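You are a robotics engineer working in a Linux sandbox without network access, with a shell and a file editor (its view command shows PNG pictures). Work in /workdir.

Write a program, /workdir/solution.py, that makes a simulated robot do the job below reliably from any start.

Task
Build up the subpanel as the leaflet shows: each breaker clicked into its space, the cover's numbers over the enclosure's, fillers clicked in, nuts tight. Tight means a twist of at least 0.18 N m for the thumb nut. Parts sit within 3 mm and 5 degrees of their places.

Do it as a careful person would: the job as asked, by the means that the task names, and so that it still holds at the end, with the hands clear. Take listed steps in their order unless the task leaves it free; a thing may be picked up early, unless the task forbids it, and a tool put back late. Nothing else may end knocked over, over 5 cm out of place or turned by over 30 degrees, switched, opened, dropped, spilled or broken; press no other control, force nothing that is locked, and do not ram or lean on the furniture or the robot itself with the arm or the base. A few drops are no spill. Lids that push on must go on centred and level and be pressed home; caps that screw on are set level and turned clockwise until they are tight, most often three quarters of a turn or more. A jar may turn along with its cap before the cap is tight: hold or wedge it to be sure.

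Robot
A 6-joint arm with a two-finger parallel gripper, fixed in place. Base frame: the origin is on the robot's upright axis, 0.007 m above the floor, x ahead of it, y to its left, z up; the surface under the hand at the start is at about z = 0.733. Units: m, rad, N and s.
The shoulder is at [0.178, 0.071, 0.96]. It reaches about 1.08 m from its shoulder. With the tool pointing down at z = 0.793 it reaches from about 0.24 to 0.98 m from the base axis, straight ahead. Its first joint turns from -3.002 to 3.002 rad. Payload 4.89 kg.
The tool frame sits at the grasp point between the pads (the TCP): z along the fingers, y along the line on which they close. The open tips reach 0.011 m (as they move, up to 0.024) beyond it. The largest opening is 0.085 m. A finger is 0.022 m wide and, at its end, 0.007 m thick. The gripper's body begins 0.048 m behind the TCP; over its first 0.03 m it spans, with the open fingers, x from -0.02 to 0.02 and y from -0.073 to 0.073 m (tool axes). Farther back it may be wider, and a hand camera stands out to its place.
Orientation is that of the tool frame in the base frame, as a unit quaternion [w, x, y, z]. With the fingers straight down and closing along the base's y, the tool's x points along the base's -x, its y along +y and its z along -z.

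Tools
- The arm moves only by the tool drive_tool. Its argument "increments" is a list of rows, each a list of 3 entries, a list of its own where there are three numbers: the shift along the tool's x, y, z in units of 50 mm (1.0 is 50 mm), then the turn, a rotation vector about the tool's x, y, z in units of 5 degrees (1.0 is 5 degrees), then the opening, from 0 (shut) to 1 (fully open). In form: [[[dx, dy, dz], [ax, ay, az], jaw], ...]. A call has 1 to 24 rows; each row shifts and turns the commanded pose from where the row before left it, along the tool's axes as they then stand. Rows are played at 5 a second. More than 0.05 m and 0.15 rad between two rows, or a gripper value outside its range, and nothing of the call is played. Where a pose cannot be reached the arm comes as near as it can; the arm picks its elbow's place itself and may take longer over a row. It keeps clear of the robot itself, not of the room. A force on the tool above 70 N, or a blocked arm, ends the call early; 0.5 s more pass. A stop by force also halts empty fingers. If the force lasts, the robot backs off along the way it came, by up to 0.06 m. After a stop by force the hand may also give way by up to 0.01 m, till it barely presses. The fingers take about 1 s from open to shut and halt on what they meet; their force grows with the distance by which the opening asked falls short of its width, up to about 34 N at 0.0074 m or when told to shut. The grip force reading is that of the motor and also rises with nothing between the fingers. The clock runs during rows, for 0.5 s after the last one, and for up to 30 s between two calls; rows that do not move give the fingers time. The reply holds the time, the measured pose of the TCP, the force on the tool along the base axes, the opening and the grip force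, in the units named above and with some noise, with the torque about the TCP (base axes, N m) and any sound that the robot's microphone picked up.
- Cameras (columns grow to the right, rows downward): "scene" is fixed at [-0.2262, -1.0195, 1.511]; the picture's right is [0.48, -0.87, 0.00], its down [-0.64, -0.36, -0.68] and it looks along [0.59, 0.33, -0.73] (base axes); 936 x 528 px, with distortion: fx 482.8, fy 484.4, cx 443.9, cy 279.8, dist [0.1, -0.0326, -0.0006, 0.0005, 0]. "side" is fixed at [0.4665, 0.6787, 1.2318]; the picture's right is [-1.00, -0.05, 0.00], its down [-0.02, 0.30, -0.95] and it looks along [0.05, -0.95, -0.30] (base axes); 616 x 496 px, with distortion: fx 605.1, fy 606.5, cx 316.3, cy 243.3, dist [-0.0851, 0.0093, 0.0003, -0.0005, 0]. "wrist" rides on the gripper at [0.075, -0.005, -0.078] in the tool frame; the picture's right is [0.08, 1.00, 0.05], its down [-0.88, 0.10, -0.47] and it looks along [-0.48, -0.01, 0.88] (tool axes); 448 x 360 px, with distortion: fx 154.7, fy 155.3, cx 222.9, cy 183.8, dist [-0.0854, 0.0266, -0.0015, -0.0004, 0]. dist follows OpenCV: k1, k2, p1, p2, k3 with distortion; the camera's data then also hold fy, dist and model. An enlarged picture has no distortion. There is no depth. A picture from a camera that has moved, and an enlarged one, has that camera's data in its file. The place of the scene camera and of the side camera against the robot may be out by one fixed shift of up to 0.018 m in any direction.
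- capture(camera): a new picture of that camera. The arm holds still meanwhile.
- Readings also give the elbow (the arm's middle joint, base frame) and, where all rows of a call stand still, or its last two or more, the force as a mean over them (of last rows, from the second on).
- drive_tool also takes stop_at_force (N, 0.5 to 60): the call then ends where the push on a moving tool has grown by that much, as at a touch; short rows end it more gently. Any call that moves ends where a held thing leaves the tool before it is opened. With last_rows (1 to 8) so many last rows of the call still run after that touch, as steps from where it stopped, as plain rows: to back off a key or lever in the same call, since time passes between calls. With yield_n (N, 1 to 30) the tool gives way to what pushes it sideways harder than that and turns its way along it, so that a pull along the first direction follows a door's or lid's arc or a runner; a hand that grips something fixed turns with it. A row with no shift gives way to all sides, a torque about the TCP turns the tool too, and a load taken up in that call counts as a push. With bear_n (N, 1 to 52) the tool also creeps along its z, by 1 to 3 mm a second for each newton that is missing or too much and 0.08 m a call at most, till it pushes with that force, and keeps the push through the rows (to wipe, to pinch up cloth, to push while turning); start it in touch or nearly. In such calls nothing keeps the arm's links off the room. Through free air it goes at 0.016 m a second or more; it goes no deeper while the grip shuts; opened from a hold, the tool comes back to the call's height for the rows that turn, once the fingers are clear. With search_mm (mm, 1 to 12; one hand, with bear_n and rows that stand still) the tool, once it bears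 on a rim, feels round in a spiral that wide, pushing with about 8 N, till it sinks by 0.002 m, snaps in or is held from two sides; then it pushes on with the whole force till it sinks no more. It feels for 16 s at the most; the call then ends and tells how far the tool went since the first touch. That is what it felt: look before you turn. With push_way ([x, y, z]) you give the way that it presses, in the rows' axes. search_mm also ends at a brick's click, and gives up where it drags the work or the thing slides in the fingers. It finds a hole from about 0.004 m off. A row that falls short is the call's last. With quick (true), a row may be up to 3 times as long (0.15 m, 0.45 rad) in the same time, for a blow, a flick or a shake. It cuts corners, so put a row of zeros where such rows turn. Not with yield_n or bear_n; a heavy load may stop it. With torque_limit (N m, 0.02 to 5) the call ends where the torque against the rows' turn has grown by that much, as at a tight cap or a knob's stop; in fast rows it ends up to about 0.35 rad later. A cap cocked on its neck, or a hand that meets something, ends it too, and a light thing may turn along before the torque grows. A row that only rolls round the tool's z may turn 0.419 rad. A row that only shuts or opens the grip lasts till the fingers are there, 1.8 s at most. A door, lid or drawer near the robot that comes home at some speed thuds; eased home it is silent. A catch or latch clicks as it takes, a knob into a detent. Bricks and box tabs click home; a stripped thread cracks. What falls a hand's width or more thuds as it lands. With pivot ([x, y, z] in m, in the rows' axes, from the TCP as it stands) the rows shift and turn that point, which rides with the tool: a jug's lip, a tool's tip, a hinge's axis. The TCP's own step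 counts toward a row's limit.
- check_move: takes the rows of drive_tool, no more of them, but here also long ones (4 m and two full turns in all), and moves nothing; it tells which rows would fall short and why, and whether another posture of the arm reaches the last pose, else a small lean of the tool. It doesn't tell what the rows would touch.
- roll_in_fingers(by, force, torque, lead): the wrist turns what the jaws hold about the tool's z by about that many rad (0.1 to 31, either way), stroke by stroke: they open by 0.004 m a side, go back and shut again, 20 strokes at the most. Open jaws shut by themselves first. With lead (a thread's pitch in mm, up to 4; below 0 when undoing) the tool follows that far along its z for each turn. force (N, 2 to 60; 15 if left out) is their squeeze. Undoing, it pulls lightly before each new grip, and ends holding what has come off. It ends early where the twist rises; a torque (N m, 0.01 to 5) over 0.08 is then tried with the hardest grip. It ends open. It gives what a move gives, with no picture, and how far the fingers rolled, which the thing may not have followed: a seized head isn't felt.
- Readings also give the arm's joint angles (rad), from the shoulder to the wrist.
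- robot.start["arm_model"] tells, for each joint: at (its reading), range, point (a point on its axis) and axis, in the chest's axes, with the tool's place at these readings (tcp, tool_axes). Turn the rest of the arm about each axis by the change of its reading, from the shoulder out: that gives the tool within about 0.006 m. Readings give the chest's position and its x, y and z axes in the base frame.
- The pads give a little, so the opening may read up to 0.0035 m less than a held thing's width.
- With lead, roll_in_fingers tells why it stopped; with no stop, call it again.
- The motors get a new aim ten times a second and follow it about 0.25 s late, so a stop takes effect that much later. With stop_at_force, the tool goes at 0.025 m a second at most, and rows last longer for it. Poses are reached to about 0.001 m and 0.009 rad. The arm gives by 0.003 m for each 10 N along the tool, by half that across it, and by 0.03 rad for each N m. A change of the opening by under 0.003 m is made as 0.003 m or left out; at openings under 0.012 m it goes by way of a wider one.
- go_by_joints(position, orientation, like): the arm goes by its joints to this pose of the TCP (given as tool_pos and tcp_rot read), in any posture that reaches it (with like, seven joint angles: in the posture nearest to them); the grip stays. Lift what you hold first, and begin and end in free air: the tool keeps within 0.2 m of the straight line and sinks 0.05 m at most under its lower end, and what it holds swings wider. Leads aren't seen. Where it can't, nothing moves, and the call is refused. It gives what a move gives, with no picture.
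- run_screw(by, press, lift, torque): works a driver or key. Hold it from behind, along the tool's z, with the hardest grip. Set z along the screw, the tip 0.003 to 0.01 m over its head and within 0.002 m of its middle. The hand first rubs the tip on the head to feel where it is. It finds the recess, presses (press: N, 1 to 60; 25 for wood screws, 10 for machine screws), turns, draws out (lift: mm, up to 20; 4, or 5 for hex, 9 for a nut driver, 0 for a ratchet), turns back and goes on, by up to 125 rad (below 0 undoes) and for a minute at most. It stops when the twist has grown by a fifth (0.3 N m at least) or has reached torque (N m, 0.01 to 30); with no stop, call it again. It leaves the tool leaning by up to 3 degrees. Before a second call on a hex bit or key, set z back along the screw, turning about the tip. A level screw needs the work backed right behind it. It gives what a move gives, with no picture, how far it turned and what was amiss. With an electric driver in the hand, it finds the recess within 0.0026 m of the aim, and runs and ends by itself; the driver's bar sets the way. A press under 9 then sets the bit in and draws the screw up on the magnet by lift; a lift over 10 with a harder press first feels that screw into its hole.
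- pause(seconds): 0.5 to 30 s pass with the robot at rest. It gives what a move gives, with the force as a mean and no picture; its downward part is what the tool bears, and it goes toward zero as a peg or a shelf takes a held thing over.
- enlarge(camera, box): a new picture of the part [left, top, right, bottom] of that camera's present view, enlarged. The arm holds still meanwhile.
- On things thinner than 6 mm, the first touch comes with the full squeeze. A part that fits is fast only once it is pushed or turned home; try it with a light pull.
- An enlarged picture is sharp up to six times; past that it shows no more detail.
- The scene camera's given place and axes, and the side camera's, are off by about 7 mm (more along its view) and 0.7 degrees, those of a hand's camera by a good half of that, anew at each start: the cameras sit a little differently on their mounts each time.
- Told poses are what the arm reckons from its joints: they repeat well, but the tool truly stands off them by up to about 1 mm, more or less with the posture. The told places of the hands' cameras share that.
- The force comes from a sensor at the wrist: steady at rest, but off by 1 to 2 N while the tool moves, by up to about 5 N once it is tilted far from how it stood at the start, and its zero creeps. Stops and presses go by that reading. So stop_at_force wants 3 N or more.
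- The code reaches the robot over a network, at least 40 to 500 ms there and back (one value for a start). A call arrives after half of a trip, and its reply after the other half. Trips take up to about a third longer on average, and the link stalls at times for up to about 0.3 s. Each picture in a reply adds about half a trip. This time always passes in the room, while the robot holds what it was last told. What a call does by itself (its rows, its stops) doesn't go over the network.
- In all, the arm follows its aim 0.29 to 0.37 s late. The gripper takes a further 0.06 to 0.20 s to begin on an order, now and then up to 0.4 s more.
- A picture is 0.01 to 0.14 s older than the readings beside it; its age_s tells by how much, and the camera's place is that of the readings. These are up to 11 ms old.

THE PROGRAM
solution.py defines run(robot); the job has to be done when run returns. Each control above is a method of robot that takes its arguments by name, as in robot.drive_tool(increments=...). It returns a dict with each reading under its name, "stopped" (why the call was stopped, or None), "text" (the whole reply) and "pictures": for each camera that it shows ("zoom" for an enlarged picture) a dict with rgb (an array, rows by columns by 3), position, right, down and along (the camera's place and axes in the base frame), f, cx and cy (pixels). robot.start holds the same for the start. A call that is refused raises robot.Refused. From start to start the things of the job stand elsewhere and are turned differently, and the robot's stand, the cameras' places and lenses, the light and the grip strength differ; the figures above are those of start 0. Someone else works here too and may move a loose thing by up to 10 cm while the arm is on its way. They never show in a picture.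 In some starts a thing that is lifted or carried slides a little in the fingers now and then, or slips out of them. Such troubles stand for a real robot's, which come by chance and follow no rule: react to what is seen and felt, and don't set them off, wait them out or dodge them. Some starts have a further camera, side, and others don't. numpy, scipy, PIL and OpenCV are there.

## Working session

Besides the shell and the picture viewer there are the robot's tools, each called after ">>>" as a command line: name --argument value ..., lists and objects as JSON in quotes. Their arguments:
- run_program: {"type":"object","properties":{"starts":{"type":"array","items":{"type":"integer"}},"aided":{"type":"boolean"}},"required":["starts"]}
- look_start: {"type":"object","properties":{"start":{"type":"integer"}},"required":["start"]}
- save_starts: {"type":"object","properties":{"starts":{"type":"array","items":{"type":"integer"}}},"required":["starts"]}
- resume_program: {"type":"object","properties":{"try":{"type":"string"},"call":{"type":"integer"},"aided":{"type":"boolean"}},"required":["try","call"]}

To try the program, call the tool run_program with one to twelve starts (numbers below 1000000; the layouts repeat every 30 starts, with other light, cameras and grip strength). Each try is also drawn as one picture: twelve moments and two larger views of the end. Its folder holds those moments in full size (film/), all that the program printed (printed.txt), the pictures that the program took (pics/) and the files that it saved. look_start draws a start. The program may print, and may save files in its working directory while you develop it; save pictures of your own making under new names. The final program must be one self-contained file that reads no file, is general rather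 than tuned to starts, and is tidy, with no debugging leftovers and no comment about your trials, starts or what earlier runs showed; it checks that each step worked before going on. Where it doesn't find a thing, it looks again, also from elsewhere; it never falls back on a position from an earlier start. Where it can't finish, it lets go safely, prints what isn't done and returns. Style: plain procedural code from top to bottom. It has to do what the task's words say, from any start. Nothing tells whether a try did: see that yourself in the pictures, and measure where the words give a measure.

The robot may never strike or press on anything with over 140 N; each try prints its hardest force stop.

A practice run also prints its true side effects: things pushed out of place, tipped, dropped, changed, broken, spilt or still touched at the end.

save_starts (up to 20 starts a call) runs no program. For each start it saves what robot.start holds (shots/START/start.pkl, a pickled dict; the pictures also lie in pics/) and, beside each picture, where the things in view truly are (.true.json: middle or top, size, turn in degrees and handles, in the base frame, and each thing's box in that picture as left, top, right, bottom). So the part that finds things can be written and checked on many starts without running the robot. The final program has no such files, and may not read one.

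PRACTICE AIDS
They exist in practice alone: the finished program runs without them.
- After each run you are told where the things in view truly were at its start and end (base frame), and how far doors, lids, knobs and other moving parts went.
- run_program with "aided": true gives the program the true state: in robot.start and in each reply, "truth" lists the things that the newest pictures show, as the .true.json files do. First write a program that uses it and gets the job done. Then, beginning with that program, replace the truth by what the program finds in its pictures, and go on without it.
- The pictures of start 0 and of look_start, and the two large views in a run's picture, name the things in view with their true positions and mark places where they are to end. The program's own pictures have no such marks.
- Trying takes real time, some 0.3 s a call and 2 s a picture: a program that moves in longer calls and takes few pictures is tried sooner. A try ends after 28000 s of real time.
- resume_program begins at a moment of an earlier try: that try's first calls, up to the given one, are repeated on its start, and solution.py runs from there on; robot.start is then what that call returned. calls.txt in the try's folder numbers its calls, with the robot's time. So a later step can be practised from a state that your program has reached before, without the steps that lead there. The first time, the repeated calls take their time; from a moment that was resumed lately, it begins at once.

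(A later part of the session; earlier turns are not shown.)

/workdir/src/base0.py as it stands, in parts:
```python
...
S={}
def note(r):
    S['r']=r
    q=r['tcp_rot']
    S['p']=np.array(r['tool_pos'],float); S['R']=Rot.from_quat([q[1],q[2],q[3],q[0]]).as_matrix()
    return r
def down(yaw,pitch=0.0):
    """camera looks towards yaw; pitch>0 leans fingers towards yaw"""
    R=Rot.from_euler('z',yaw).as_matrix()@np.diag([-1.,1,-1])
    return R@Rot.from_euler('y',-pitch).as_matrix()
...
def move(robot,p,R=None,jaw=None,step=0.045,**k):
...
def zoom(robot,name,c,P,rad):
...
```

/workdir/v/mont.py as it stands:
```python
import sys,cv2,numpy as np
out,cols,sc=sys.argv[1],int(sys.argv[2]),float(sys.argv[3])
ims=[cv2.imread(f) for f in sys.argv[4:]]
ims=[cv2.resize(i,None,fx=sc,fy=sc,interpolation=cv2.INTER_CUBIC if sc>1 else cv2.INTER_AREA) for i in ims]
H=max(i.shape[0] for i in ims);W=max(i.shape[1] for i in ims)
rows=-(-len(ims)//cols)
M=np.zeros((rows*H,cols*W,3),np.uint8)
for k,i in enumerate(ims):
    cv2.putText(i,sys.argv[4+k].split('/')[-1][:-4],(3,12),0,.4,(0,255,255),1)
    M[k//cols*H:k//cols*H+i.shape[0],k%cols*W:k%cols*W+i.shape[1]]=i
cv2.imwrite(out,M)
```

View /workdir/v/a.jpg

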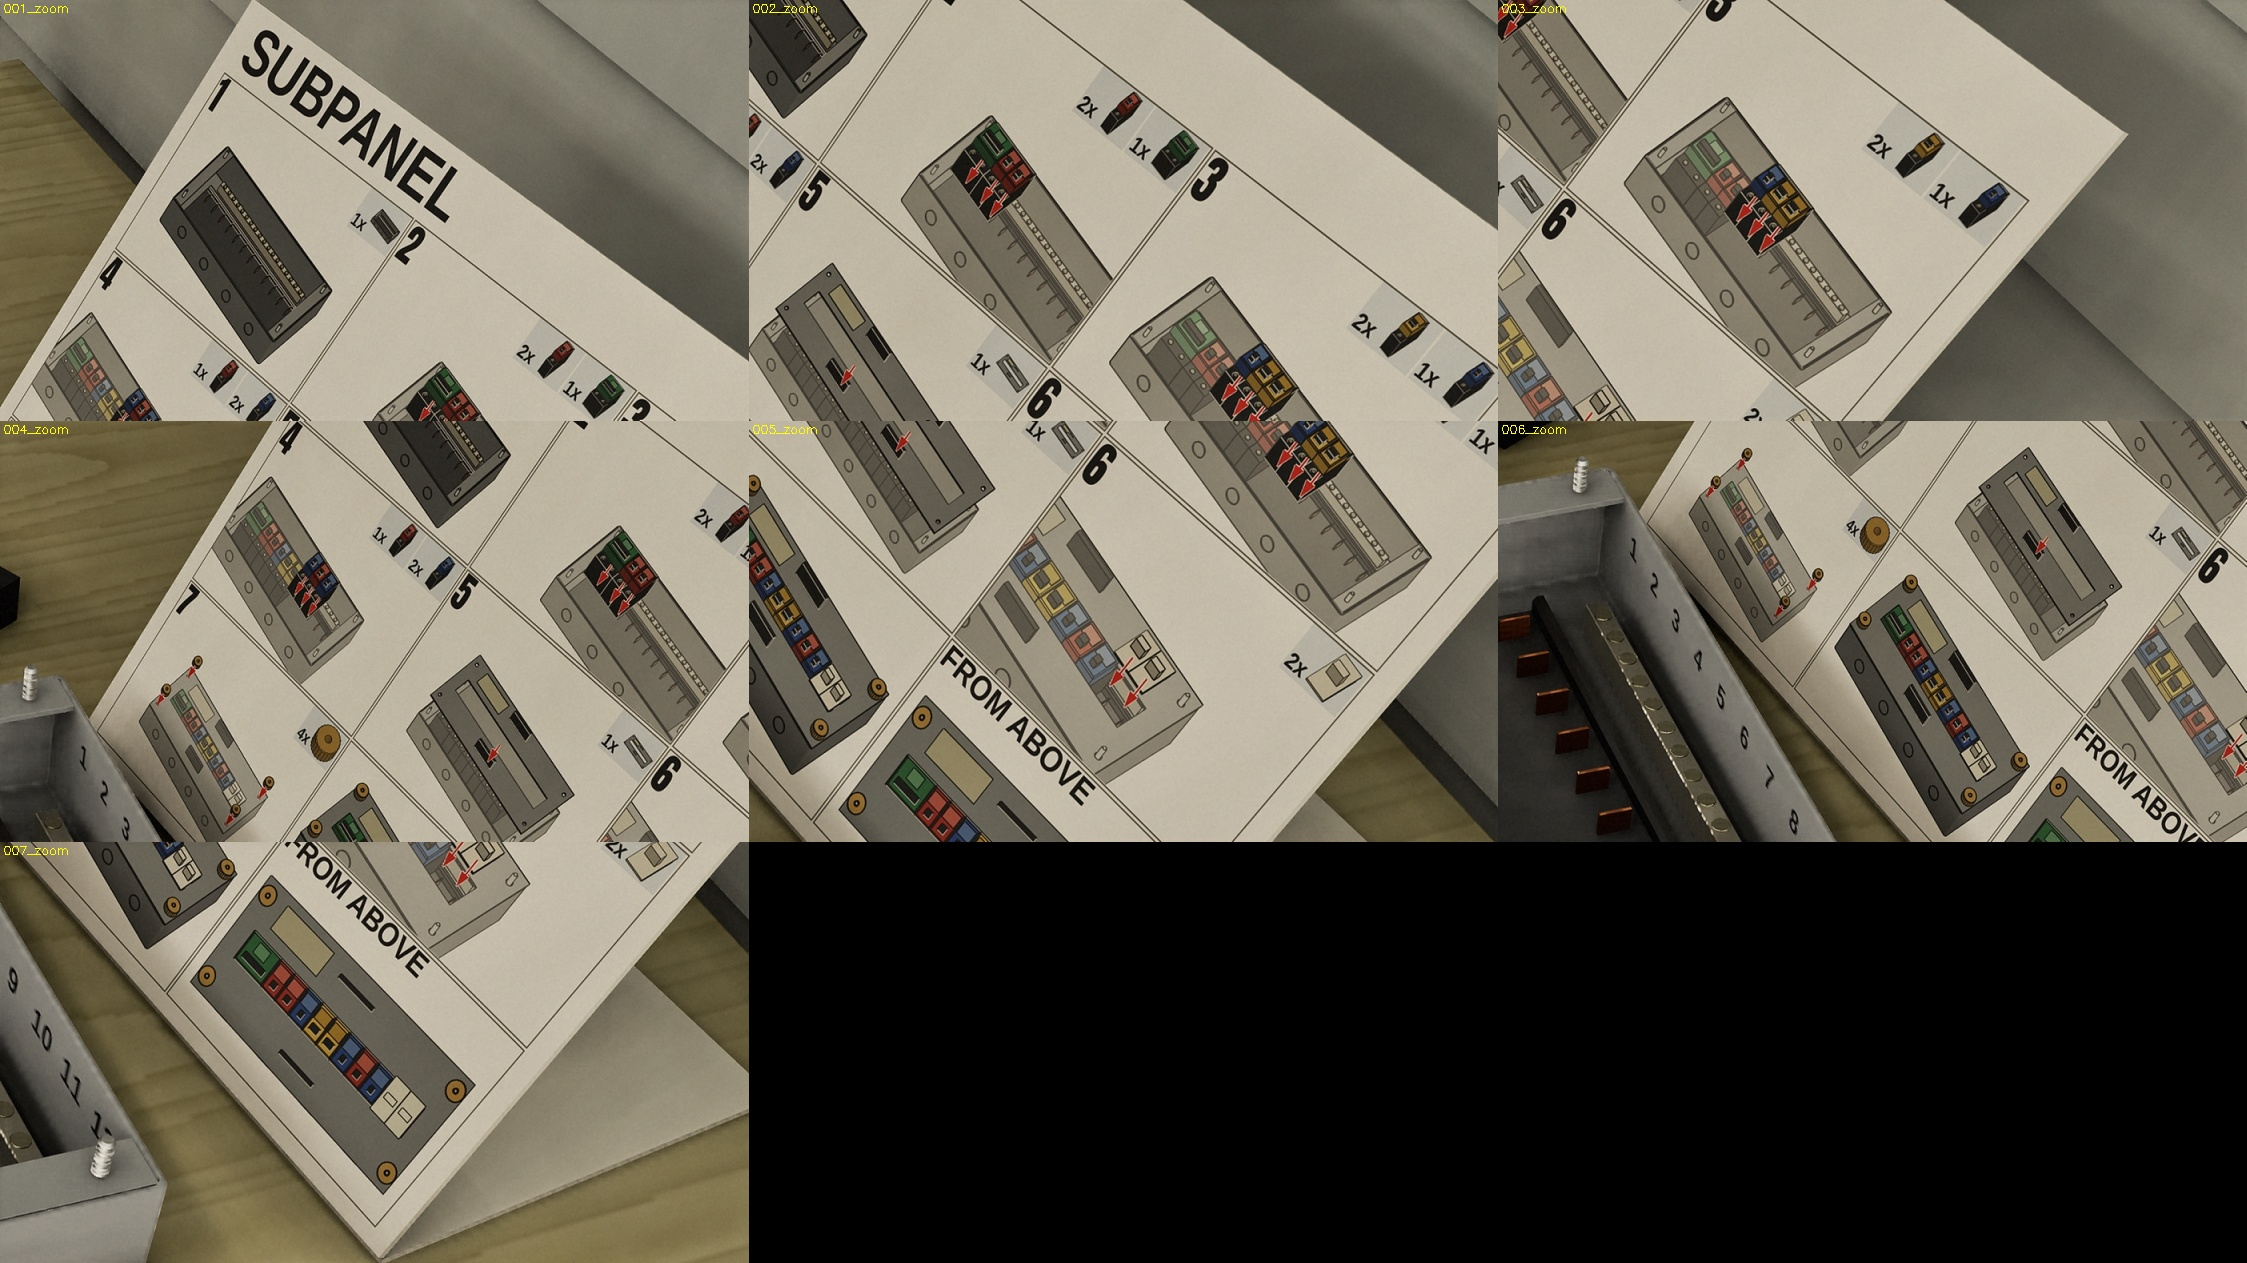

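View /workdir/v/b.jpg

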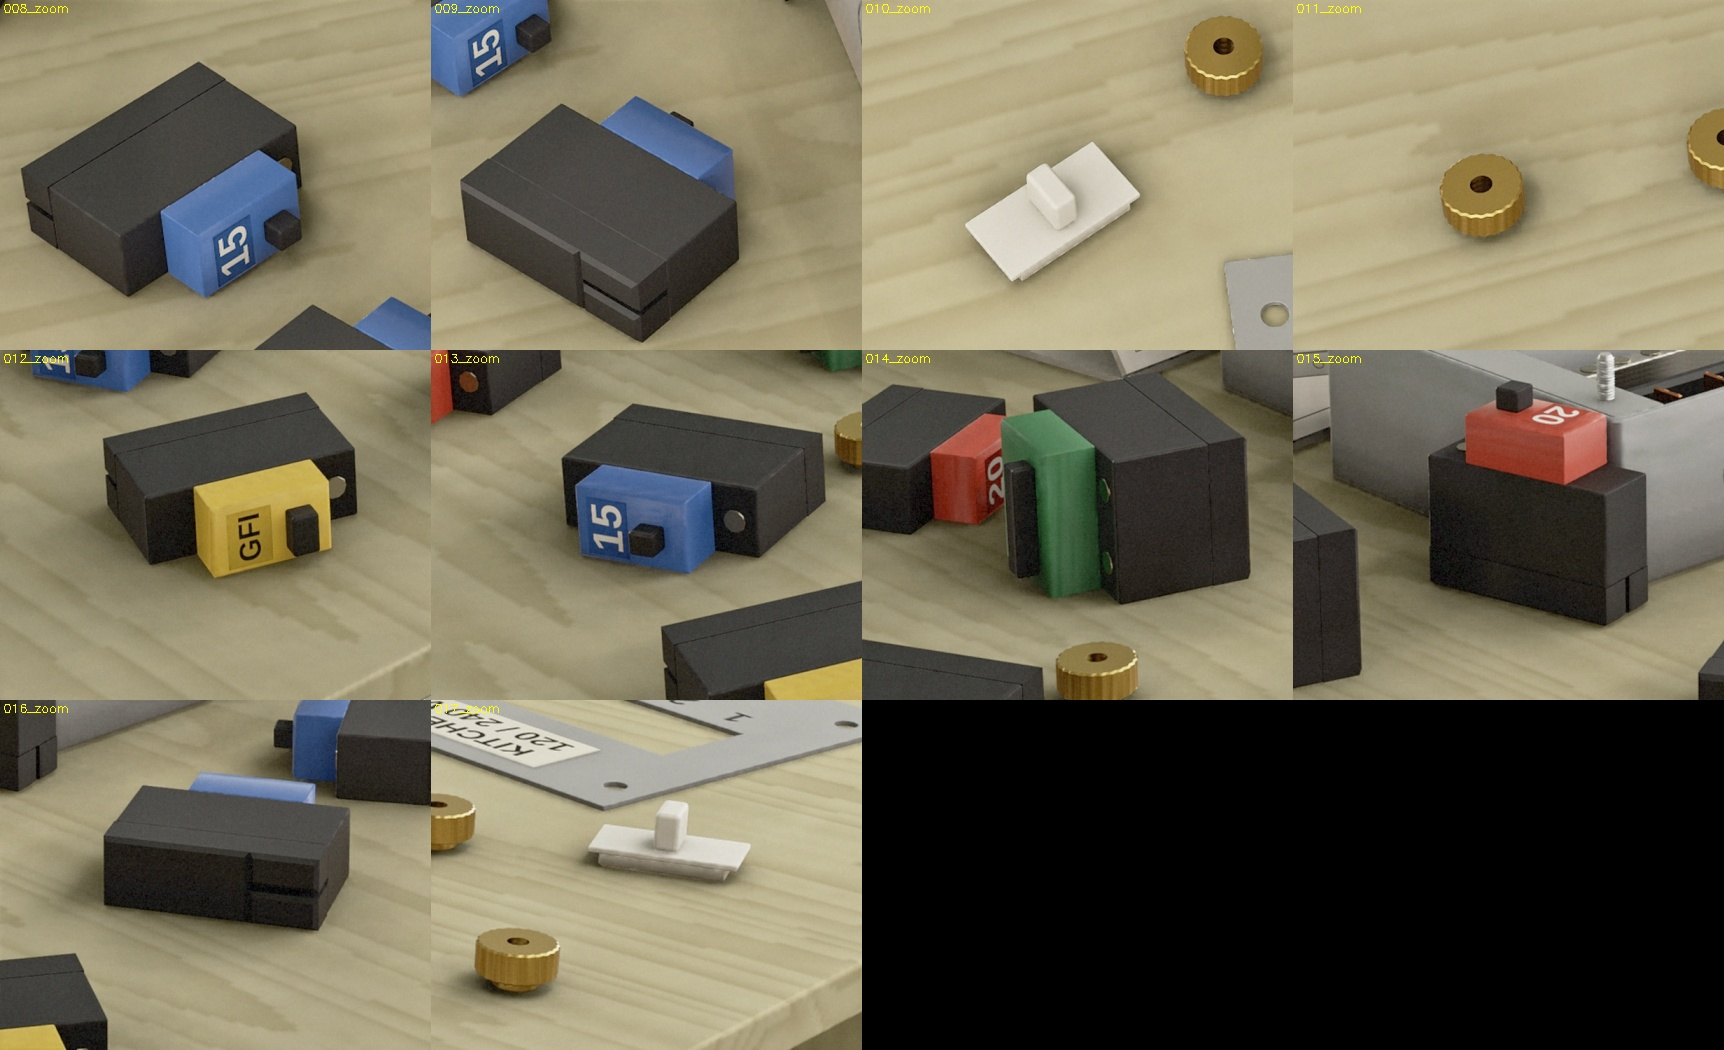

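```bash
cd /workdir; python3 - <<'E'
import cv2,numpy as np
ref=cv2.imread('shots/2/pics/000_scene.png')
src=np.float32([[495,0],[691,81],[610,226],[448,128]])
sift=cv2.SIFT_create()
def feat(i,m=None):
    i=cv2.resize(i,None,fx=3,fy=3,interpolation=cv2.INTER_CUBIC)
    return sift.detectAndCompute(cv2.cvtColor(i,cv2.COLOR_BGR2GRAY),None)
tiles=[]
for s in range(30):
    im=cv2.imread(f'shots/{s}/pics/000_scene.png')
    g=cv2.cvtColor(im,cv2.COLOR_BGR2GRAY)
    import json
    e=[t for t in json.load(open(f'shots/{s}/pics/000_scene.true.json'))['things'] if 'encl' in t['name']][0]['box']
    cx=(e[0]+e[2])//2;cy=(e[1]+e[3])//2
    import pickle
    d=pickle.load(open(f'shots/{s}/start.pkl','rb'))['pictures']['scene']
    E=[t for t in json.load(open(f'shots/{s}/pics/000_scene.true.json'))['things'] if 'encl' in t['name']][0]['centre']
    P=np.array(E);P[:2]+=0.24*P[:2]/np.hypot(*P[:2]);P[2]+=.03
    P-=d['position'];u=d['f']*P@d['right']/(P@d['along'])+d['cx'];v=d['f']*P@d['down']/(P@d['along'])+d['cy']
    t=cv2.getRectSubPix(im,(190,170),(float(u),float(v)))
    t=cv2.resize(t,None,fx=2,fy=2,interpolation=cv2.INTER_CUBIC)
    cv2.putText(t,str(s),(5,25),0,.8,(0,255,255),2)
    tiles.append(t)
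cv2.imwrite('v/a.jpg',np.vstack([np.hstack(tiles[6*r:6*r+6]) for r in range(5)]))
E
```

```text
(no output)
```

View /workdir/v/a.jpg

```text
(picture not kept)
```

```bash
cd /workdir
cat > v/truth.py <<'E'
import json,glob,pickle,numpy as np
def things(i):
    T={}
    for f in glob.glob(f'/workdir/shots/{i}/pics/*.true.json'):
        for t in json.load(open(f))['things']:
            T[(t['name'],tuple(t['centre']))]=t
    return list(T.values())
def start(i): return pickle.load(open(f'/workdir/shots/{i}/start.pkl','rb'))
E
python3 - <<'E'
import sys;sys.path.insert(0,'v')
from truth import *
for i in range(30):
    d=start(i);m=d['arm_model'];P=np.array(m['point']);A=np.array(m['axis']);a=A[1]
    perp=lambda v:np.linalg.norm(v-a*(v@a))
    T=things(i);J=(P[0]+d['chest position'])[:2]
    e=[t for t in T if 'encl' in t['name']][0];s=e['size'][0]/.36;y=np.radians(e['yaw'])
    R=np.array([[np.cos(y),-np.sin(y)],[np.sin(y),np.cos(y)]])
    st=sorted(np.linalg.norm(e['centre'][:2]+R@[i_*.168*s,j*.06*s]-J) for i_ in(-1,1) for j in(-1,1))
    sl=[np.linalg.norm(e['centre'][:2]+R@[i_*.14*s,0]-J) for i_ in(-1,1)]
    mx=lambda n:max(np.linalg.norm(t['centre'][:2]-J) for t in T if n in t['name'])
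    w=d['pictures']['wrist'];Rt=np.diag([-1,1,-1.])
    if i<2:print(P[0],d['chest position'],perp(P[3]-P[1]),perp(P[4]-P[3]),(P[5]-P[0])@a,(P[6]-P[5])@A[5],(m['tcp']-P[5])@A[6])
    print(i,J.round(3),d['chest position'][2],'studs',np.round(st,2),'slots',np.round(sl,2),'br %.2f cov %.2f nut %.2f fil %.2f'%(mx('breaker'),mx('cover'),mx('nut'),mx('fill')),(Rt@(w['position']-d['tool_pos'])).round(3),(Rt@w['along']).round(2))
E
```

```text
[0.06 0.   0.  ] [-0.0001, -0.0001, 0.9601] 0.4249688993620861 0.39206319408068735 0.13399500000000003 -0.09997033999999999 0.24199976
0 [ 0.06 -0.  ] 0.9601 studs [0.76 0.85 0.88 0.96] slots [0.82 0.9 ] br 0.90 cov 0.98 nut 0.75 fil 0.78 [ 0.074 -0.005 -0.079] [-0.48 -0.01  0.88]
[0.06 0.   0.  ] [-0.0001, -0.0001, 0.9599] 0.42505168338734584 0.3919150161095442 0.13404970000000002 -0.09994458999999999 0.24206233
1 [ 0.06 -0.  ] 0.9599 studs [0.54 0.56 0.88 0.89] slots [0.57 0.85] br 0.89 cov 0.86 nut 0.67 fil 0.71 [ 0.078 -0.    -0.083] [-0.37  0.04  0.93]
2 [ 0.06 -0.  ] 0.9601 studs [0.74 0.76 0.86 0.88] slots [0.8  0.81] br 0.95 cov 0.91 nut 0.92 fil 0.60 [ 0.075 -0.001 -0.083] [-0.49 -0.02  0.87]
3 [0.06 0.  ] 0.9599 studs [0.68 0.73 0.79 0.84] slots [0.78 0.73] br 0.81 cov 0.92 nut 0.80 fil 0.62 [ 0.083  0.003 -0.081] [-0.42 -0.02  0.91]
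4 [0.06 0.  ] 0.96 studs [0.47 0.57 0.6  0.68] slots [0.53 0.61] br 0.83 cov 0.73 nut 0.74 fil 0.69 [ 0.075  0.004 -0.083] [-0.45 -0.04  0.89]
5 [0.06 0.  ] 0.9601 studs [0.62 0.7  0.73 0.81] slots [0.68 0.74] br 0.84 cov 1.00 nut 0.75 fil 0.56 [ 0.075  0.005 -0.083] [-0.42 -0.06  0.9 ]
6 [0.06 0.  ] 0.96 studs [0.55 0.63 0.68 0.75] slots [0.61 0.68] br 0.86 cov 0.87 nut 0.82 fil 0.51 [ 0.075  0.001 -0.082] [-0.41  0.06  0.91]
7 [0.06 0.  ] 0.9602 studs [0.54 0.64 0.66 0.75] slots [0.6  0.68] br 0.82 cov 0.74 nut 0.64 fil 0.54 [ 0.077 -0.005 -0.078] [-0.45 -0.04  0.89]
8 [0.06 0.  ] 0.9601 studs [0.7  0.77 0.82 0.88] slots [0.76 0.81] br 0.95 cov 0.93 nut 0.65 fil 0.56 [ 0.08   0.002 -0.083] [-0.44 -0.04  0.9 ]
9 [0.06 0.  ] 0.9599 studs [0.61 0.65 0.72 0.76] slots [0.66 0.7 ] br 0.95 cov 0.77 nut 0.62 fil 0.53 [ 0.076  0.001 -0.081] [-0.36  0.    0.93]
10 [0.06 0.  ] 0.9601 studs [0.79 0.84 0.9  0.95] slots [0.84 0.89] br 0.94 cov 0.95 nut 0.77 fil 0.80 [ 0.078 -0.005 -0.081] [-0.38 -0.03  0.93]
11 [0.06 0.  ] 0.96 studs [0.65 0.76 0.77 0.87] slots [0.71 0.8 ] br 0.88 cov 0.92 nut 0.55 fil 0.55 [ 0.082  0.001 -0.081] [-0.4   0.04  0.92]
12 [ 0.06 -0.  ] 0.9601 studs [0.59 0.67 0.72 0.78] slots [0.65 0.71] br 1.00 cov 0.83 nut 0.82 fil 0.60 [ 0.083 -0.007 -0.08 ] [-0.44 -0.06  0.9 ]
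13 [ 0.06 -0.  ] 0.96 studs [0.68 0.71 0.8  0.82] slots [0.73 0.76] br 1.04 cov 0.91 nut 0.73 fil 0.59 [ 0.08  -0.005 -0.082] [-0.44 -0.01  0.9 ]
14 [0.06 0.  ] 0.9601 studs [0.68 0.78 0.8  0.89] slots [0.74 0.82] br 0.90 cov 0.94 nut 0.80 fil 0.68 [ 0.076 -0.001 -0.079] [-0.42 -0.04  0.91]
15 [ 0.06 -0.  ] 0.9599 studs [0.72 0.79 0.84 0.91] slots [0.78 0.84] br 0.92 cov 1.00 nut 0.75 fil 0.66 [ 0.082 -0.004 -0.084] [-0.4   0.04  0.91]
16 [0.06 0.  ] 0.9599 studs [0.66 0.69 0.78 0.8 ] slots [0.74 0.72] br 0.86 cov 0.91 nut 0.90 fil 0.59 [ 0.079  0.003 -0.08 ] [-0.39 -0.05  0.92]
17 [0.06 0.  ] 0.96 studs [0.68 0.77 0.8  0.87] slots [0.74 0.81] br 0.91 cov 1.03 nut 0.86 fil 0.92 [ 0.082 -0.002 -0.083] [-0.44  0.05  0.9 ]
18 [0.06 0.  ] 0.9598 studs [0.56 0.66 0.67 0.76] slots [0.62 0.7 ] br 0.84 cov 0.83 nut 0.53 fil 0.83 [ 0.081 -0.006 -0.083] [-0.44 -0.01  0.9 ]
19 [0.06 0.  ] 0.9602 studs [0.7  0.81 0.83 0.92] slots [0.76 0.86] br 1.00 cov 0.92 nut 0.79 fil 0.70 [ 0.082 -0.006 -0.083] [-0.5  -0.03  0.87]
20 [0.06 0.  ] 0.96 studs [0.7  0.82 0.88 0.97] slots [0.77 0.91] br 0.92 cov 1.03 nut 0.75 fil 0.76 [ 0.078  0.005 -0.081] [-0.46  0.02  0.89]
21 [ 0.06 -0.  ] 0.96 studs [0.67 0.73 0.8  0.85] slots [0.74 0.78] br 0.96 cov 0.92 nut 0.71 fil 0.88 [ 0.077  0.002 -0.084] [-0.39 -0.06  0.92]
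22 [0.06 0.  ] 0.9598 studs [0.63 0.73 0.75 0.83] slots [0.77 0.69] br 0.89 cov 0.87 nut 0.82 fil 0.70 [ 0.079  0.002 -0.08 ] [-0.5   0.06  0.86]
23 [ 0.06 -0.  ] 0.9599 studs [0.63 0.7  0.75 0.81] slots [0.69 0.74] br 0.89 cov 0.92 nut 0.72 fil 0.83 [ 0.083 -0.005 -0.083] [-0.47 -0.06  0.88]
24 [0.06 0.  ] 0.9601 studs [0.62 0.69 0.74 0.8 ] slots [0.68 0.73] br 0.94 cov 1.00 nut 0.73 fil 0.85 [ 0.08  -0.004 -0.083] [-0.45  0.02  0.89]
25 [ 0.06 -0.  ] 0.96 studs [0.67 0.75 0.8  0.87] slots [0.73 0.8 ] br 0.90 cov 0.92 nut 0.69 fil 0.59 [ 0.079 -0.007 -0.082] [-0.42  0.03  0.91]
26 [0.06 0.  ] 0.96 studs [0.67 0.78 0.79 0.89] slots [0.73 0.82] br 0.92 cov 0.95 nut 0.94 fil 0.61 [ 0.082 -0.001 -0.079] [-0.46 -0.04  0.89]
27 [0.06 0.  ] 0.9601 studs [0.78 0.86 0.9  0.97] slots [0.84 0.9 ] br 1.01 cov 0.91 nut 0.65 fil 0.68 [ 0.079  0.001 -0.084] [-0.38  0.01  0.92]
28 [0.06 0.  ] 0.96 studs [0.65 0.7  0.77 0.81] slots [0.71 0.75] br 0.86 cov 0.91 nut 0.90 fil 0.73 [ 0.076  0.003 -0.085] [-0.4   0.06  0.91]
29 [ 0.06 -0.  ] 0.9601 studs [0.7  0.72 0.81 0.83] slots [0.75 0.77] br 0.92 cov 0.94 nut 0.67 fil 0.61 [ 0.075 -0.    -0.081] [-0.36 -0.05  0.93]
```

```bash
cd /workdir; sed -i "s/^    print('zoom'.*//" src/base0.py; cat src/base0.py > solution.py; cat >> solution.py <<'E'
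import time
def run(robot):
    note(robot.start);t0=time.time()
    c0=robot.start['pictures']['wrist'];p0,R0=S['p'],S['R']
    def cam():
        c=dict(c0);Q=S['R']@R0.T
        c['position']=S['p']+Q@(c0['position']-p0)
        for k in('right','down','along'):c[k]=Q@c0[k]
        return c
    out=[]
    e=np.array([0.59,0.162,0.776]);yaw=np.radians(33)
    ey=np.array([np.cos(yaw),np.sin(yaw),0]);ex=np.array([ey[1],-ey[0],0]);ez=np.array([0,0,1.])
    def shot(P,rad,name='wrist'):
        z=zoom(robot,name,cam() if name=='wrist' else robot.start['pictures'][name],P,rad)
        out.append(dict(z,name=name,p=S['p'],R=S['R'],q=S['r']['joint angles'],gap=S['r']['finger_gap']))
    for off,dy,pit,jaw in (([0,0,.2],0,0,1),([0,0,.2],1.57,0,0.5),([0,0,.2],2.9,0,0),([0,0,.2],-1.57,0,1),([0,-.1,.18],0,.5,1),([0,0.04,.2],0,-.4,1),([.12,0,.15],1.57,.5,1),([-.12,0,.15],-1.57,.5,1)):
        P=e+off[0]*ex+off[1]*ey+off[2]*ez
        if dy==-1.57: move(robot,e+.2*ez,down(yaw),1)
        move(robot,P,down(yaw+dy,pit),jaw)
        r=note(robot.pause(seconds=0.7));print(((S['p']-P)*1000).round(1),r['finger_gap'],r['grip_force'])
        if pit==0:
            shot(S['p']+.07*ez,.12,'scene');shot(S['p']+.07*ez,.12,'side')
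        if jaw<1:
            move(robot,S['p'],S['R'],1);note(robot.pause(seconds=0.5))
        shot(e,.17)
        shot(e+.14*ex,.08);shot(e-.14*ex,.08)
        print(time.time()-t0)
    shot(e,.17,'scene');shot(e,.17,'side')
    pickle.dump(out,open('views.pkl','wb'))
E
```

```text
(no output)
```

>>> run_program --starts '[4]'

```text
start 4: the program ran to its end; ended at 50 s after 56 calls; force stops 0; side effects: none; picture: runs/005_start4/film.png
truly, at the start (base frame, m): subpanel enclosure middle [0.59, 0.162, 0.776], turned -57.0 degrees; subpanel cover middle [0.764, -0.193, 0.748], turned 35.0 degrees; green breaker middle [0.549, 0.454, 0.761], turned -108.0 degrees; red breaker middle [0.64, 0.373, 0.748], turned 68.0 degrees; red breaker middle [0.417, 0.477, 0.748], turned 143.0 degrees; blue breaker middle [0.341, 0.242, 0.748], turned -2.0 degrees; yellow breaker middle [0.664, 0.575, 0.748], turned 133.0 degrees; yellow breaker middle [0.459, 0.372, 0.748], turned -6.0 degrees; blue breaker middle [0.263, 0.403, 0.748], turned 121.0 degrees; red breaker middle [0.22, 0.511, 0.748], turned 68.0 degrees; blue breaker middle [0.5, 0.557, 0.748], turned -11.0 degrees; filler plate middle [0.45, 0.045, 0.745], turned 68.0 degrees; filler plate middle [0.713, 0.214, 0.745], turned 38.0 degrees; thumb nut middle [0.674, -0.034, 0.742], turned 142.0 degrees; thumb nut middle [0.767, 0.231, 0.742], turned -175.0 degrees; thumb nut middle [0.491, -0.019, 0.742], turned 110.0 degrees
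truly, at the end (base frame, m): subpanel enclosure middle [0.59, 0.162, 0.776], turned -57.0 degrees; subpanel cover middle [0.764, -0.193, 0.748], turned 35.0 degrees; green breaker middle [0.549, 0.454, 0.761], turned -108.0 degrees; red breaker middle [0.64, 0.373, 0.748], turned 68.0 degrees; red breaker middle [0.417, 0.477, 0.748], turned 143.0 degrees; blue breaker middle [0.341, 0.242, 0.748], turned -2.0 degrees; yellow breaker middle [0.664, 0.575, 0.748], turned 133.0 degrees; yellow breaker middle [0.459, 0.372, 0.748], turned -6.0 degrees; blue breaker middle [0.263, 0.403, 0.748], turned 121.0 degrees; red breaker middle [0.22, 0.511, 0.748], turned 68.0 degrees; blue breaker middle [0.5, 0.557, 0.748], turned -11.0 degrees; filler plate middle [0.45, 0.045, 0.745], turned 68.0 degrees; filler plate middle [0.713, 0.214, 0.745], turned 38.0 degrees; thumb nut middle [0.674, -0.034, 0.742], turned 142.0 degrees; thumb nut middle [0.767, 0.231, 0.742], turned -175.0 degrees; thumb nut middle [0.491, -0.019, 0.742], turned 110.0 degrees
move [0.59  0.162 0.976] err [ 0.7 -0.4 -0.7] [-0.19 -0.17 -0.1 ] None 1.7 [-0.2, -0.3, -0.6] []
[ 0.1  0.  -0.6] 0.0853 0.1
4.237702131271362
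move [0.59  0.162 0.976] err [0.  0.  0.5] [-0.1   0.05 -0.17] None 6.7 [0.0, 0.2, -0.9] []
[0.  0.  0.5] 0.0428 0.0
move [0.59   0.162  0.9765] err [0. 0. 0.] [0. 0. 0.] None 9.8 [0.4, -0.1, -1.1] []
9.820767164230347
move [0.59  0.162 0.976] err [-0.1  1.   0.6] [-0.25  0.08 20.65] None 13.5 [0.1, -0.1, -1.2] []
[-0.1  1.   0.6] 0.0 60.5
move [0.5899 0.163  0.9766] err [0. 0. 0.] [0. 0. 0.] None 17.2 [0.2, -0.3, -1.3] []
15.6974196434021
move [0.59  0.162 0.976] err [0.  0.8 0.6] [-0.11 -0.03  0.01] None 23.1 [-0.4, 0.3, -0.3] []
move [0.59  0.162 0.976] err [ 0.7 -1.   0.6] [-0.05  0.16  0.38] None 26.2 [0.1, -0.2, -0.5] []
[ 0.7 -1.   0.6] 0.0853 0.0
22.40133810043335
move [0.5061 0.1075 0.956 ] err [-0.4  0.2  0.3] [ 0.14 -0.04 -0.13] None 31.2 [-0.1, -0.9, 0.1] []
[-0.   0.2  0.5] 0.0853 0.0
25.95235300064087
move [0.6235 0.1838 0.976 ] err [-0.8  0.7  0.5] [-0.16  0.12 -0.24] None 35.0 [-0.1, -0.2, -0.6] []
[-0.6  0.5  0. ] 0.0853 0.0
28.917999744415283
move [0.6554 0.0614 0.926 ] err [0.8 0.1 0.1] [ 0.23  0.04 -0.17] None 40.2 [-0.8, 0.0, -0.9] []
[-0.2 -0.2  0.1] 0.0853 0.0
32.54867434501648
move [0.59  0.162 0.976] err [ 0.6  0.  -0.3] [ 0.22  0.07 -0.1 ] None 45.2 [-0.4, -0.9, -0.6] []
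move [0.5246 0.2626 0.926 ] err [-0.1  0.1  1.3] [ 0.02  0.05 -0.02] None 48.3 [1.5, -1.2, 1.0] []
[-0.  -0.2  1.3] 0.0853 0.0
37.48750972747803
```

```bash
cd /workdir; ls runs/005_start4; cat > v/util.py <<'E'
import numpy as np,cv2,pickle
from scipy.spatial.transform import Rotation as Rot
def bgr(v,g=1): return np.ascontiguousarray((255*(v['rgb'][...,::-1]/255.)**g).astype(np.uint8))
def mont(ims,cols,out='/workdir/v/a.jpg',sc=1):
    ims=[cv2.resize(i,None,fx=sc,fy=sc,interpolation=cv2.INTER_CUBIC if sc>1 else cv2.INTER_AREA) for i in ims]
    ims=[i if i.ndim==3 else cv2.cvtColor(i,cv2.COLOR_GRAY2BGR) for i in ims]
    H=max(i.shape[0] for i in ims);W=max(i.shape[1] for i in ims)
    M=np.zeros((-(-len(ims)//cols)*H,cols*W,3),np.uint8)
    for k,i in enumerate(ims): M[k//cols*H:k//cols*H+i.shape[0],k%cols*W:k%cols*W+i.shape[1]]=i
    cv2.imwrite(out,M)
E
cat > v/cal0.py <<'E'
from util import *
from scipy.optimize import least_squares
import itertools
V=[v for v in pickle.load(open('/workdir/runs/005_start4/views.pkl','rb')) if v['name']=='wrist']
for v in V:
    v['C']=np.c_[v['right'],v['down'],v['along']]
print(np.array([np.r_[v['R'].T@(v['position']-v['p'])*1000,np.degrees(Rot.from_matrix(v['R'].T@v['C']).as_rotvec())] for v in V[::3]]).round(2))
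sift=cv2.SIFT_create(contrastThreshold=0.02,enable_precise_upscale=True)
for v in V:
    k,v['d']=sift.detectAndCompute(cv2.cvtColor(v['rgb'],cv2.COLOR_RGB2GRAY),None);v['u']=np.array([q.pt for q in k])
M=[]
for i,j in itertools.combinations(range(len(V)),2):
    if i//3==j//3: continue
    m=[(a.queryIdx,a.trainIdx) for a,b in cv2.BFMatcher().knnMatch(V[i]['d'],V[j]['d'],k=2) if a.distance<.7*b.distance]
    if m: m=np.array(m);M.append((i,j,V[i]['u'][m[:,0]],V[j]['u'][m[:,1]]))
def rays(v,u,x):
    d=np.c_[(u-[v['cx'],v['cy']]+x[7])/(v['f']*(1+x[6])),np.ones(len(u))]@(v['C']@Rot.from_rotvec(x[3:6]).as_matrix()).T
    return v['position']+v['C']@x[:3],d/np.linalg.norm(d,axis=1)[:,None]
def res(x):
    x=np.r_[x,0,0];o=[]
    for i,j,a,b in M:
        p,d=rays(V[i],a,x);q,e=rays(V[j],b,x);n=np.cross(d,e);o.append(n@(p-q)/np.linalg.norm(n,axis=1))
    return np.concatenate(o)*1000
for n in (8,6):
    x=np.zeros(n)
    for s in(5,2,1,.3): r=least_squares(res,x,loss='cauchy',f_scale=s);x=r.x
    print((x[:3]*1000).round(2),np.degrees(x[3:6]).round(2),x[6:],len(r.fun),np.percentile(abs(r.fun),[25,50,75]),(np.sqrt(np.diag(np.linalg.inv(r.jac.T@r.jac)))*.3*1000).round(2))
np.save('/workdir/v/cal4.npy',x)
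E
cd v; python3 cal0.py; python3 - <<'E'
from util import *
V=[v for v in pickle.load(open('/workdir/runs/005_start4/views.pkl','rb')) if v['name']=='side']
mont([bgr(v,.55) for v in V[:4]],4,sc=.75)
E
```

```text
calls.txt
film
film.png
pics
printed.txt
solution.py
views.pkl
[[ 74.89   4.3  -83.03 -20.08 -22.5   92.27]
 [ 74.89   3.96 -83.12 -20.04 -22.46  92.26]
 [ 75.11   4.58 -82.93 -20.02 -22.53  92.39]
 [ 75.16   4.34 -82.87 -20.2  -22.45  92.35]
 [ 74.92   4.28 -82.73 -20.14 -22.55  92.37]
 [ 74.65   4.17 -82.83 -20.07 -22.44  92.31]
 [ 74.94   4.35 -82.93 -20.02 -22.48  92.24]
 [ 74.94   4.43 -83.05 -20.06 -22.57  92.32]]
[  -68.89   102.41 -1468.49] [ 4.63  1.34 30.07] [51029.57106932    54.79812496] 4362 [0.03437728 0.52804098 0.98371586] [1.84675000e+03 3.05846000e+03 4.28522100e+04 7.57000000e+00
 1.95900000e+01 4.97300000e+02 1.29104435e+09 2.00678130e+05]
[  2.95 -15.38 195.88] [-0.    2.25 -3.37] [] 4362 [ 0.40895311  1.93639683 16.47009765] [0.01 0.03 0.08 0.54 0.37 0.1 ]
```

View /workdir/v/a.jpg

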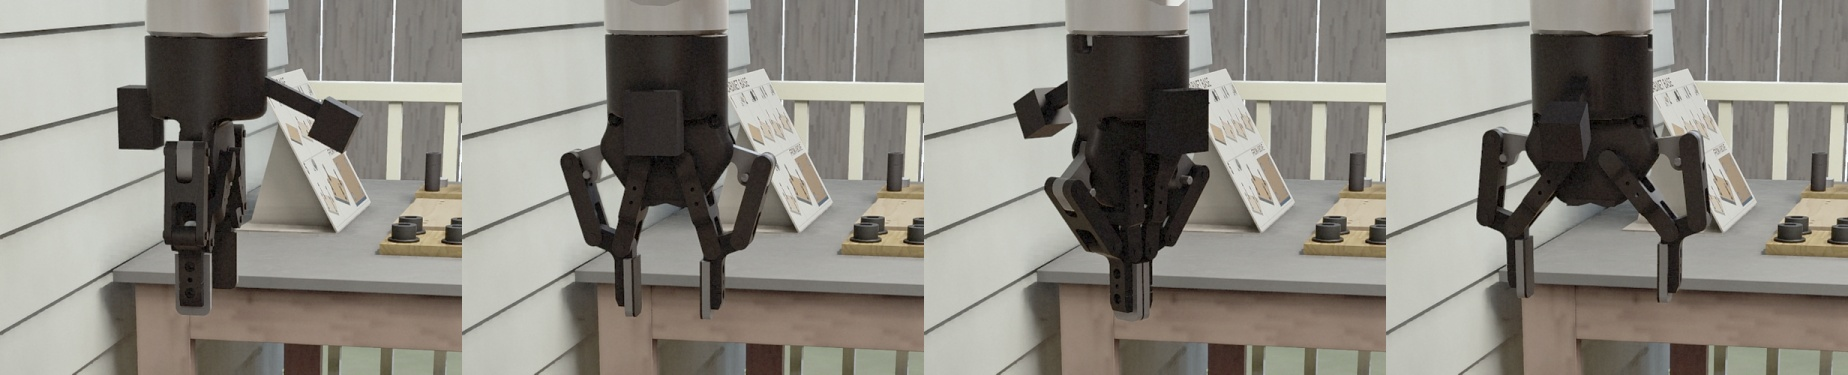

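```bash
cd /workdir/v; python3 - <<'E'
s=open('cal0.py').read()
s=s[:s.index('def res')]+'''
def res1(m,x):
    i,j,a,b=m
    p,d=rays(V[i],a,x);q,e=rays(V[j],b,x);n=np.cross(d,e);nn=(n*n).sum(1)
    t=(np.cross(q-p,e)*n).sum(1)/nn;s=(np.cross(q-p,d)*n).sum(1)/nn
    return n@(p-q)/np.sqrt(nn)/np.hypot(t/V[i]['f'],s/V[j]['f']),p+t[:,None]*d,n@(p-q)/np.sqrt(nn)
M2=[]
for m in M:
    r,P,g=res1(m,np.zeros(8));ok=(abs(g)<.015)&(P[:,2]<.86)&(P[:,2]>.68)
    if ok.sum()>3:M2.append((m[0],m[1],m[2][ok],m[3][ok]))
def res(x):
    x=np.r_[x,0,0]
    return np.concatenate([res1(m,x)[0] for m in M2]+[x[:3]/.005,x[3:6]/.008])
for n in (8,6):
    x=np.zeros(n)
    for s in(8,3,1,.4): r=least_squares(res,x,loss='cauchy',f_scale=s,x_scale='jac');x=r.x
    print((x[:3]*1000).round(2),np.degrees(x[3:6]).round(2),x[6:],len(r.fun),np.percentile(abs(r.fun),[25,50,75]),(np.sqrt(np.diag(np.linalg.inv(r.jac.T@r.jac)))*.3*1000).round(2))
    np.save(f'/workdir/v/cal4_{n}.npy',x)
    P=np.vstack([(lambda r,P,g:P[abs(r)<.5])(*res1(m,np.r_[x,0,0])) for m in M2])
    h,b=np.histogram(P[:,2],np.arange(.72,.82,.001));print([(round(k,3),int(n)) for k,n in zip(b.tolist(),h) if n>15])
'''
open('cal0.py','w').write(s)
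E
python3 cal0.py
```

```text
[[ 74.89   4.3  -83.03 -20.08 -22.5   92.27]
 [ 74.89   3.96 -83.12 -20.04 -22.46  92.26]
 [ 75.11   4.58 -82.93 -20.02 -22.53  92.39]
 [ 75.16   4.34 -82.87 -20.2  -22.45  92.35]
 [ 74.92   4.28 -82.73 -20.14 -22.55  92.37]
 [ 74.65   4.17 -82.83 -20.07 -22.44  92.31]
 [ 74.94   4.35 -82.93 -20.02 -22.48  92.24]
 [ 74.94   4.43 -83.05 -20.06 -22.57  92.32]]
[-0.54  0.76 -5.92] [-0.1   0.11 -0.18] [-0.00051488  0.44098964] 1447 [0.14746518 0.39859472 1.08881007] [ 0.1   0.18  0.62  0.51  0.32  0.38  1.32 48.02]
[(0.74, 19), (0.741, 56), (0.742, 155), (0.743, 220), (0.744, 63), (0.745, 21), (0.748, 16)]
[-0.52  0.84 -6.07] [-0.13  0.15 -0.17] [] 1447 [0.16427234 0.42967487 1.10738272] [0.1  0.14 0.43 0.42 0.3  0.37]
[(0.737, 16), (0.739, 20), (0.74, 22), (0.741, 43), (0.742, 124), (0.743, 230), (0.744, 56), (0.745, 24)]
```

```bash
cd /workdir/v; cat >> cal0.py <<'E'
y=np.radians(-57);Re=Rot.from_euler('z',y).as_matrix()
L=(P-[.59,.162,.735])@Re*1000
out=(abs(L[:,0])>195)|(abs(L[:,1])>90)
print(np.sort(L[out,2]).round(1)[::3]);print(L[~out][::40].round(1))
E
python3 cal0.py | tail -32
```

```text
 [ 74.89   3.96 -83.12 -20.04 -22.46  92.26]
 [ 75.11   4.58 -82.93 -20.02 -22.53  92.39]
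 [ 75.16   4.34 -82.87 -20.2  -22.45  92.35]
 [ 74.92   4.28 -82.73 -20.14 -22.55  92.37]
 [ 74.65   4.17 -82.83 -20.07 -22.44  92.31]
 [ 74.94   4.35 -82.93 -20.02 -22.48  92.24]
 [ 74.94   4.43 -83.05 -20.06 -22.57  92.32]]
[-0.54  0.76 -5.92] [-0.1   0.11 -0.18] [-0.00051488  0.44098964] 1447 [0.14746518 0.39859472 1.08881007] [ 0.1   0.18  0.62  0.51  0.32  0.38  1.32 48.02]
[(0.74, 19), (0.741, 56), (0.742, 155), (0.743, 220), (0.744, 63), (0.745, 21), (0.748, 16)]
[-0.52  0.84 -6.07] [-0.13  0.15 -0.17] [] 1447 [0.16427234 0.42967487 1.10738272] [0.1  0.14 0.43 0.42 0.3  0.37]
[(0.737, 16), (0.739, 20), (0.74, 22), (0.741, 43), (0.742, 124), (0.743, 230), (0.744, 56), (0.745, 24)]
[-8.3 -5.8 -4.9 -3.8 -2.8 -2.4 -2.2 -1.8 -1.5 -0.8 -0.4  0.4  0.7  1.2
  2.1  2.4  2.6  2.7  3.1  3.2  4.1  4.3  4.7  5.9  6.4  6.8  7.2  7.5
  8.7 10.  11.  12.  12.1 12.6 13.7 14.5 15.  16.9 22.8 34.4 38.8 48.4
 51.2 62.1]
[[ 120.   -51.5    9.4]
 [ 177.3   60.7   66.6]
 [  68.8  -51.5    8.4]
 [  97.9  -48.9    7.9]
 [ 120.6  -47.6    4.4]
 [ -91.7  -50.1    8.4]
 [ -65.4  -52.6    8.3]
 [  98.1  -47.8   11.6]
 [-149.3  -45.9    6. ]
 [ 113.3  -37.9   71.4]
 [-120.3  -52.6    8.5]
 [ -53.6  -57.1   10.4]
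 [  98.1  -49.3    7.2]
 [ -94.8  -47.9    8. ]
 [  77.3  -57.5    7.6]
 [ 145.6  -51.    10.2]
 [  98.8  -57.4    8.9]]
```

```bash
cd /workdir/v; python3 - <<'E'
from util import *
V=[v for v in pickle.load(open('/workdir/runs/005_start4/views.pkl','rb')) if v['name']=='wrist']
mont([bgr(V[i],.6) for i in (0,1,4,7,13,16,19,23)],4,sc=1.1)
E
```

```text
(no output)
```

View /workdir/v/a.jpg

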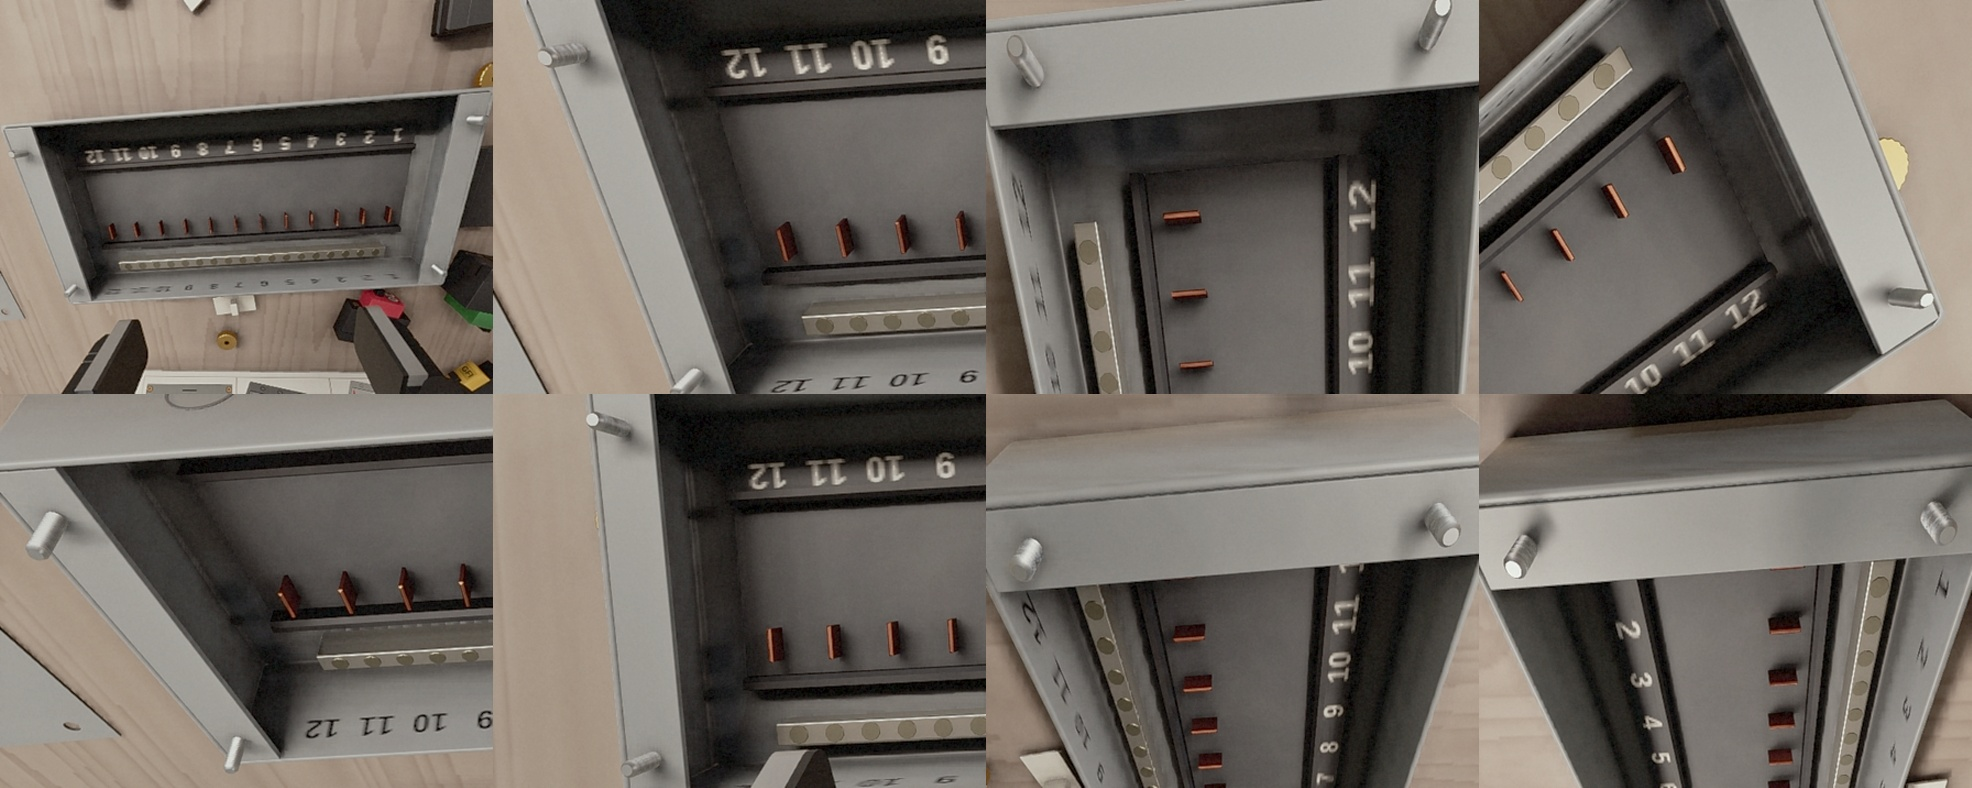

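```bash
cd /workdir/v; cat >> util.py <<'E'
def mkview(v,x=np.zeros(6)):
    C=np.c_[v['right'],v['down'],v['along']]
    return dict(rgb=v['rgb'],at=v['position']+C@x[:3],axes=C@Rot.from_rotvec(x[3:6]).as_matrix(),f=v['f'],c=np.array([v['cx'],v['cy']])-.5)
def pr(v,P):
    q=(P-v['at'])@v['axes'];return v['f']*q[...,:2]/q[...,2:]+v['c']
def rect(v,o,ex,ey,xr,yr,ppm,s=1,g=.6,grid=10):
    """plane picture, nominal mm"""
    X,Y=np.meshgrid(np.arange(xr[0],xr[1],1/ppm),np.arange(yr[1],yr[0],-1/ppm))
    u=pr(v,o+(X[...,None]*ex+Y[...,None]*ey)*s/1000).astype(np.float32)
    im=cv2.remap(bgr(v,g),u[...,0],u[...,1],cv2.INTER_CUBIC)
    for x in range(-(-xr[0]//grid)*grid,xr[1],grid):
        cv2.putText(im,str(x),(int((x-xr[0])*ppm)-8,10),0,.35,(0,255,255),1)
        for y in range(-(-yr[0]//grid)*grid,yr[1],grid):
            cv2.drawMarker(im,(int(round((x-xr[0])*ppm)),int(round((yr[1]-y)*ppm))),(0,255,0),0,4,1)
    for y in range(-(-yr[0]//grid)*grid,yr[1],grid): cv2.putText(im,str(y),(0,int((yr[1]-y)*ppm)+4),0,.35,(0,255,255),1)
    return im
E
python3 - <<'E'
from util import *
x=np.load('cal4_8.npy')
V=[mkview(v,x) for v in pickle.load(open('/workdir/runs/005_start4/views.pkl','rb')) if v['name']=='wrist']
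R=Rot.from_euler('z',-57,degrees=True).as_matrix();s=.379/.36;o=np.array([.59,.162,.735])
mont([rect(V[4],o+[0,0,z*s/1000],R[:,0],R[:,1],(100,190),(-90,90),5,s) for z in (64,78,16,6)],4)
print((V[4]['at']-o)@R/s*1000)
E
```

```text
[ 72.97121707  -3.45696641 313.76521907]
```

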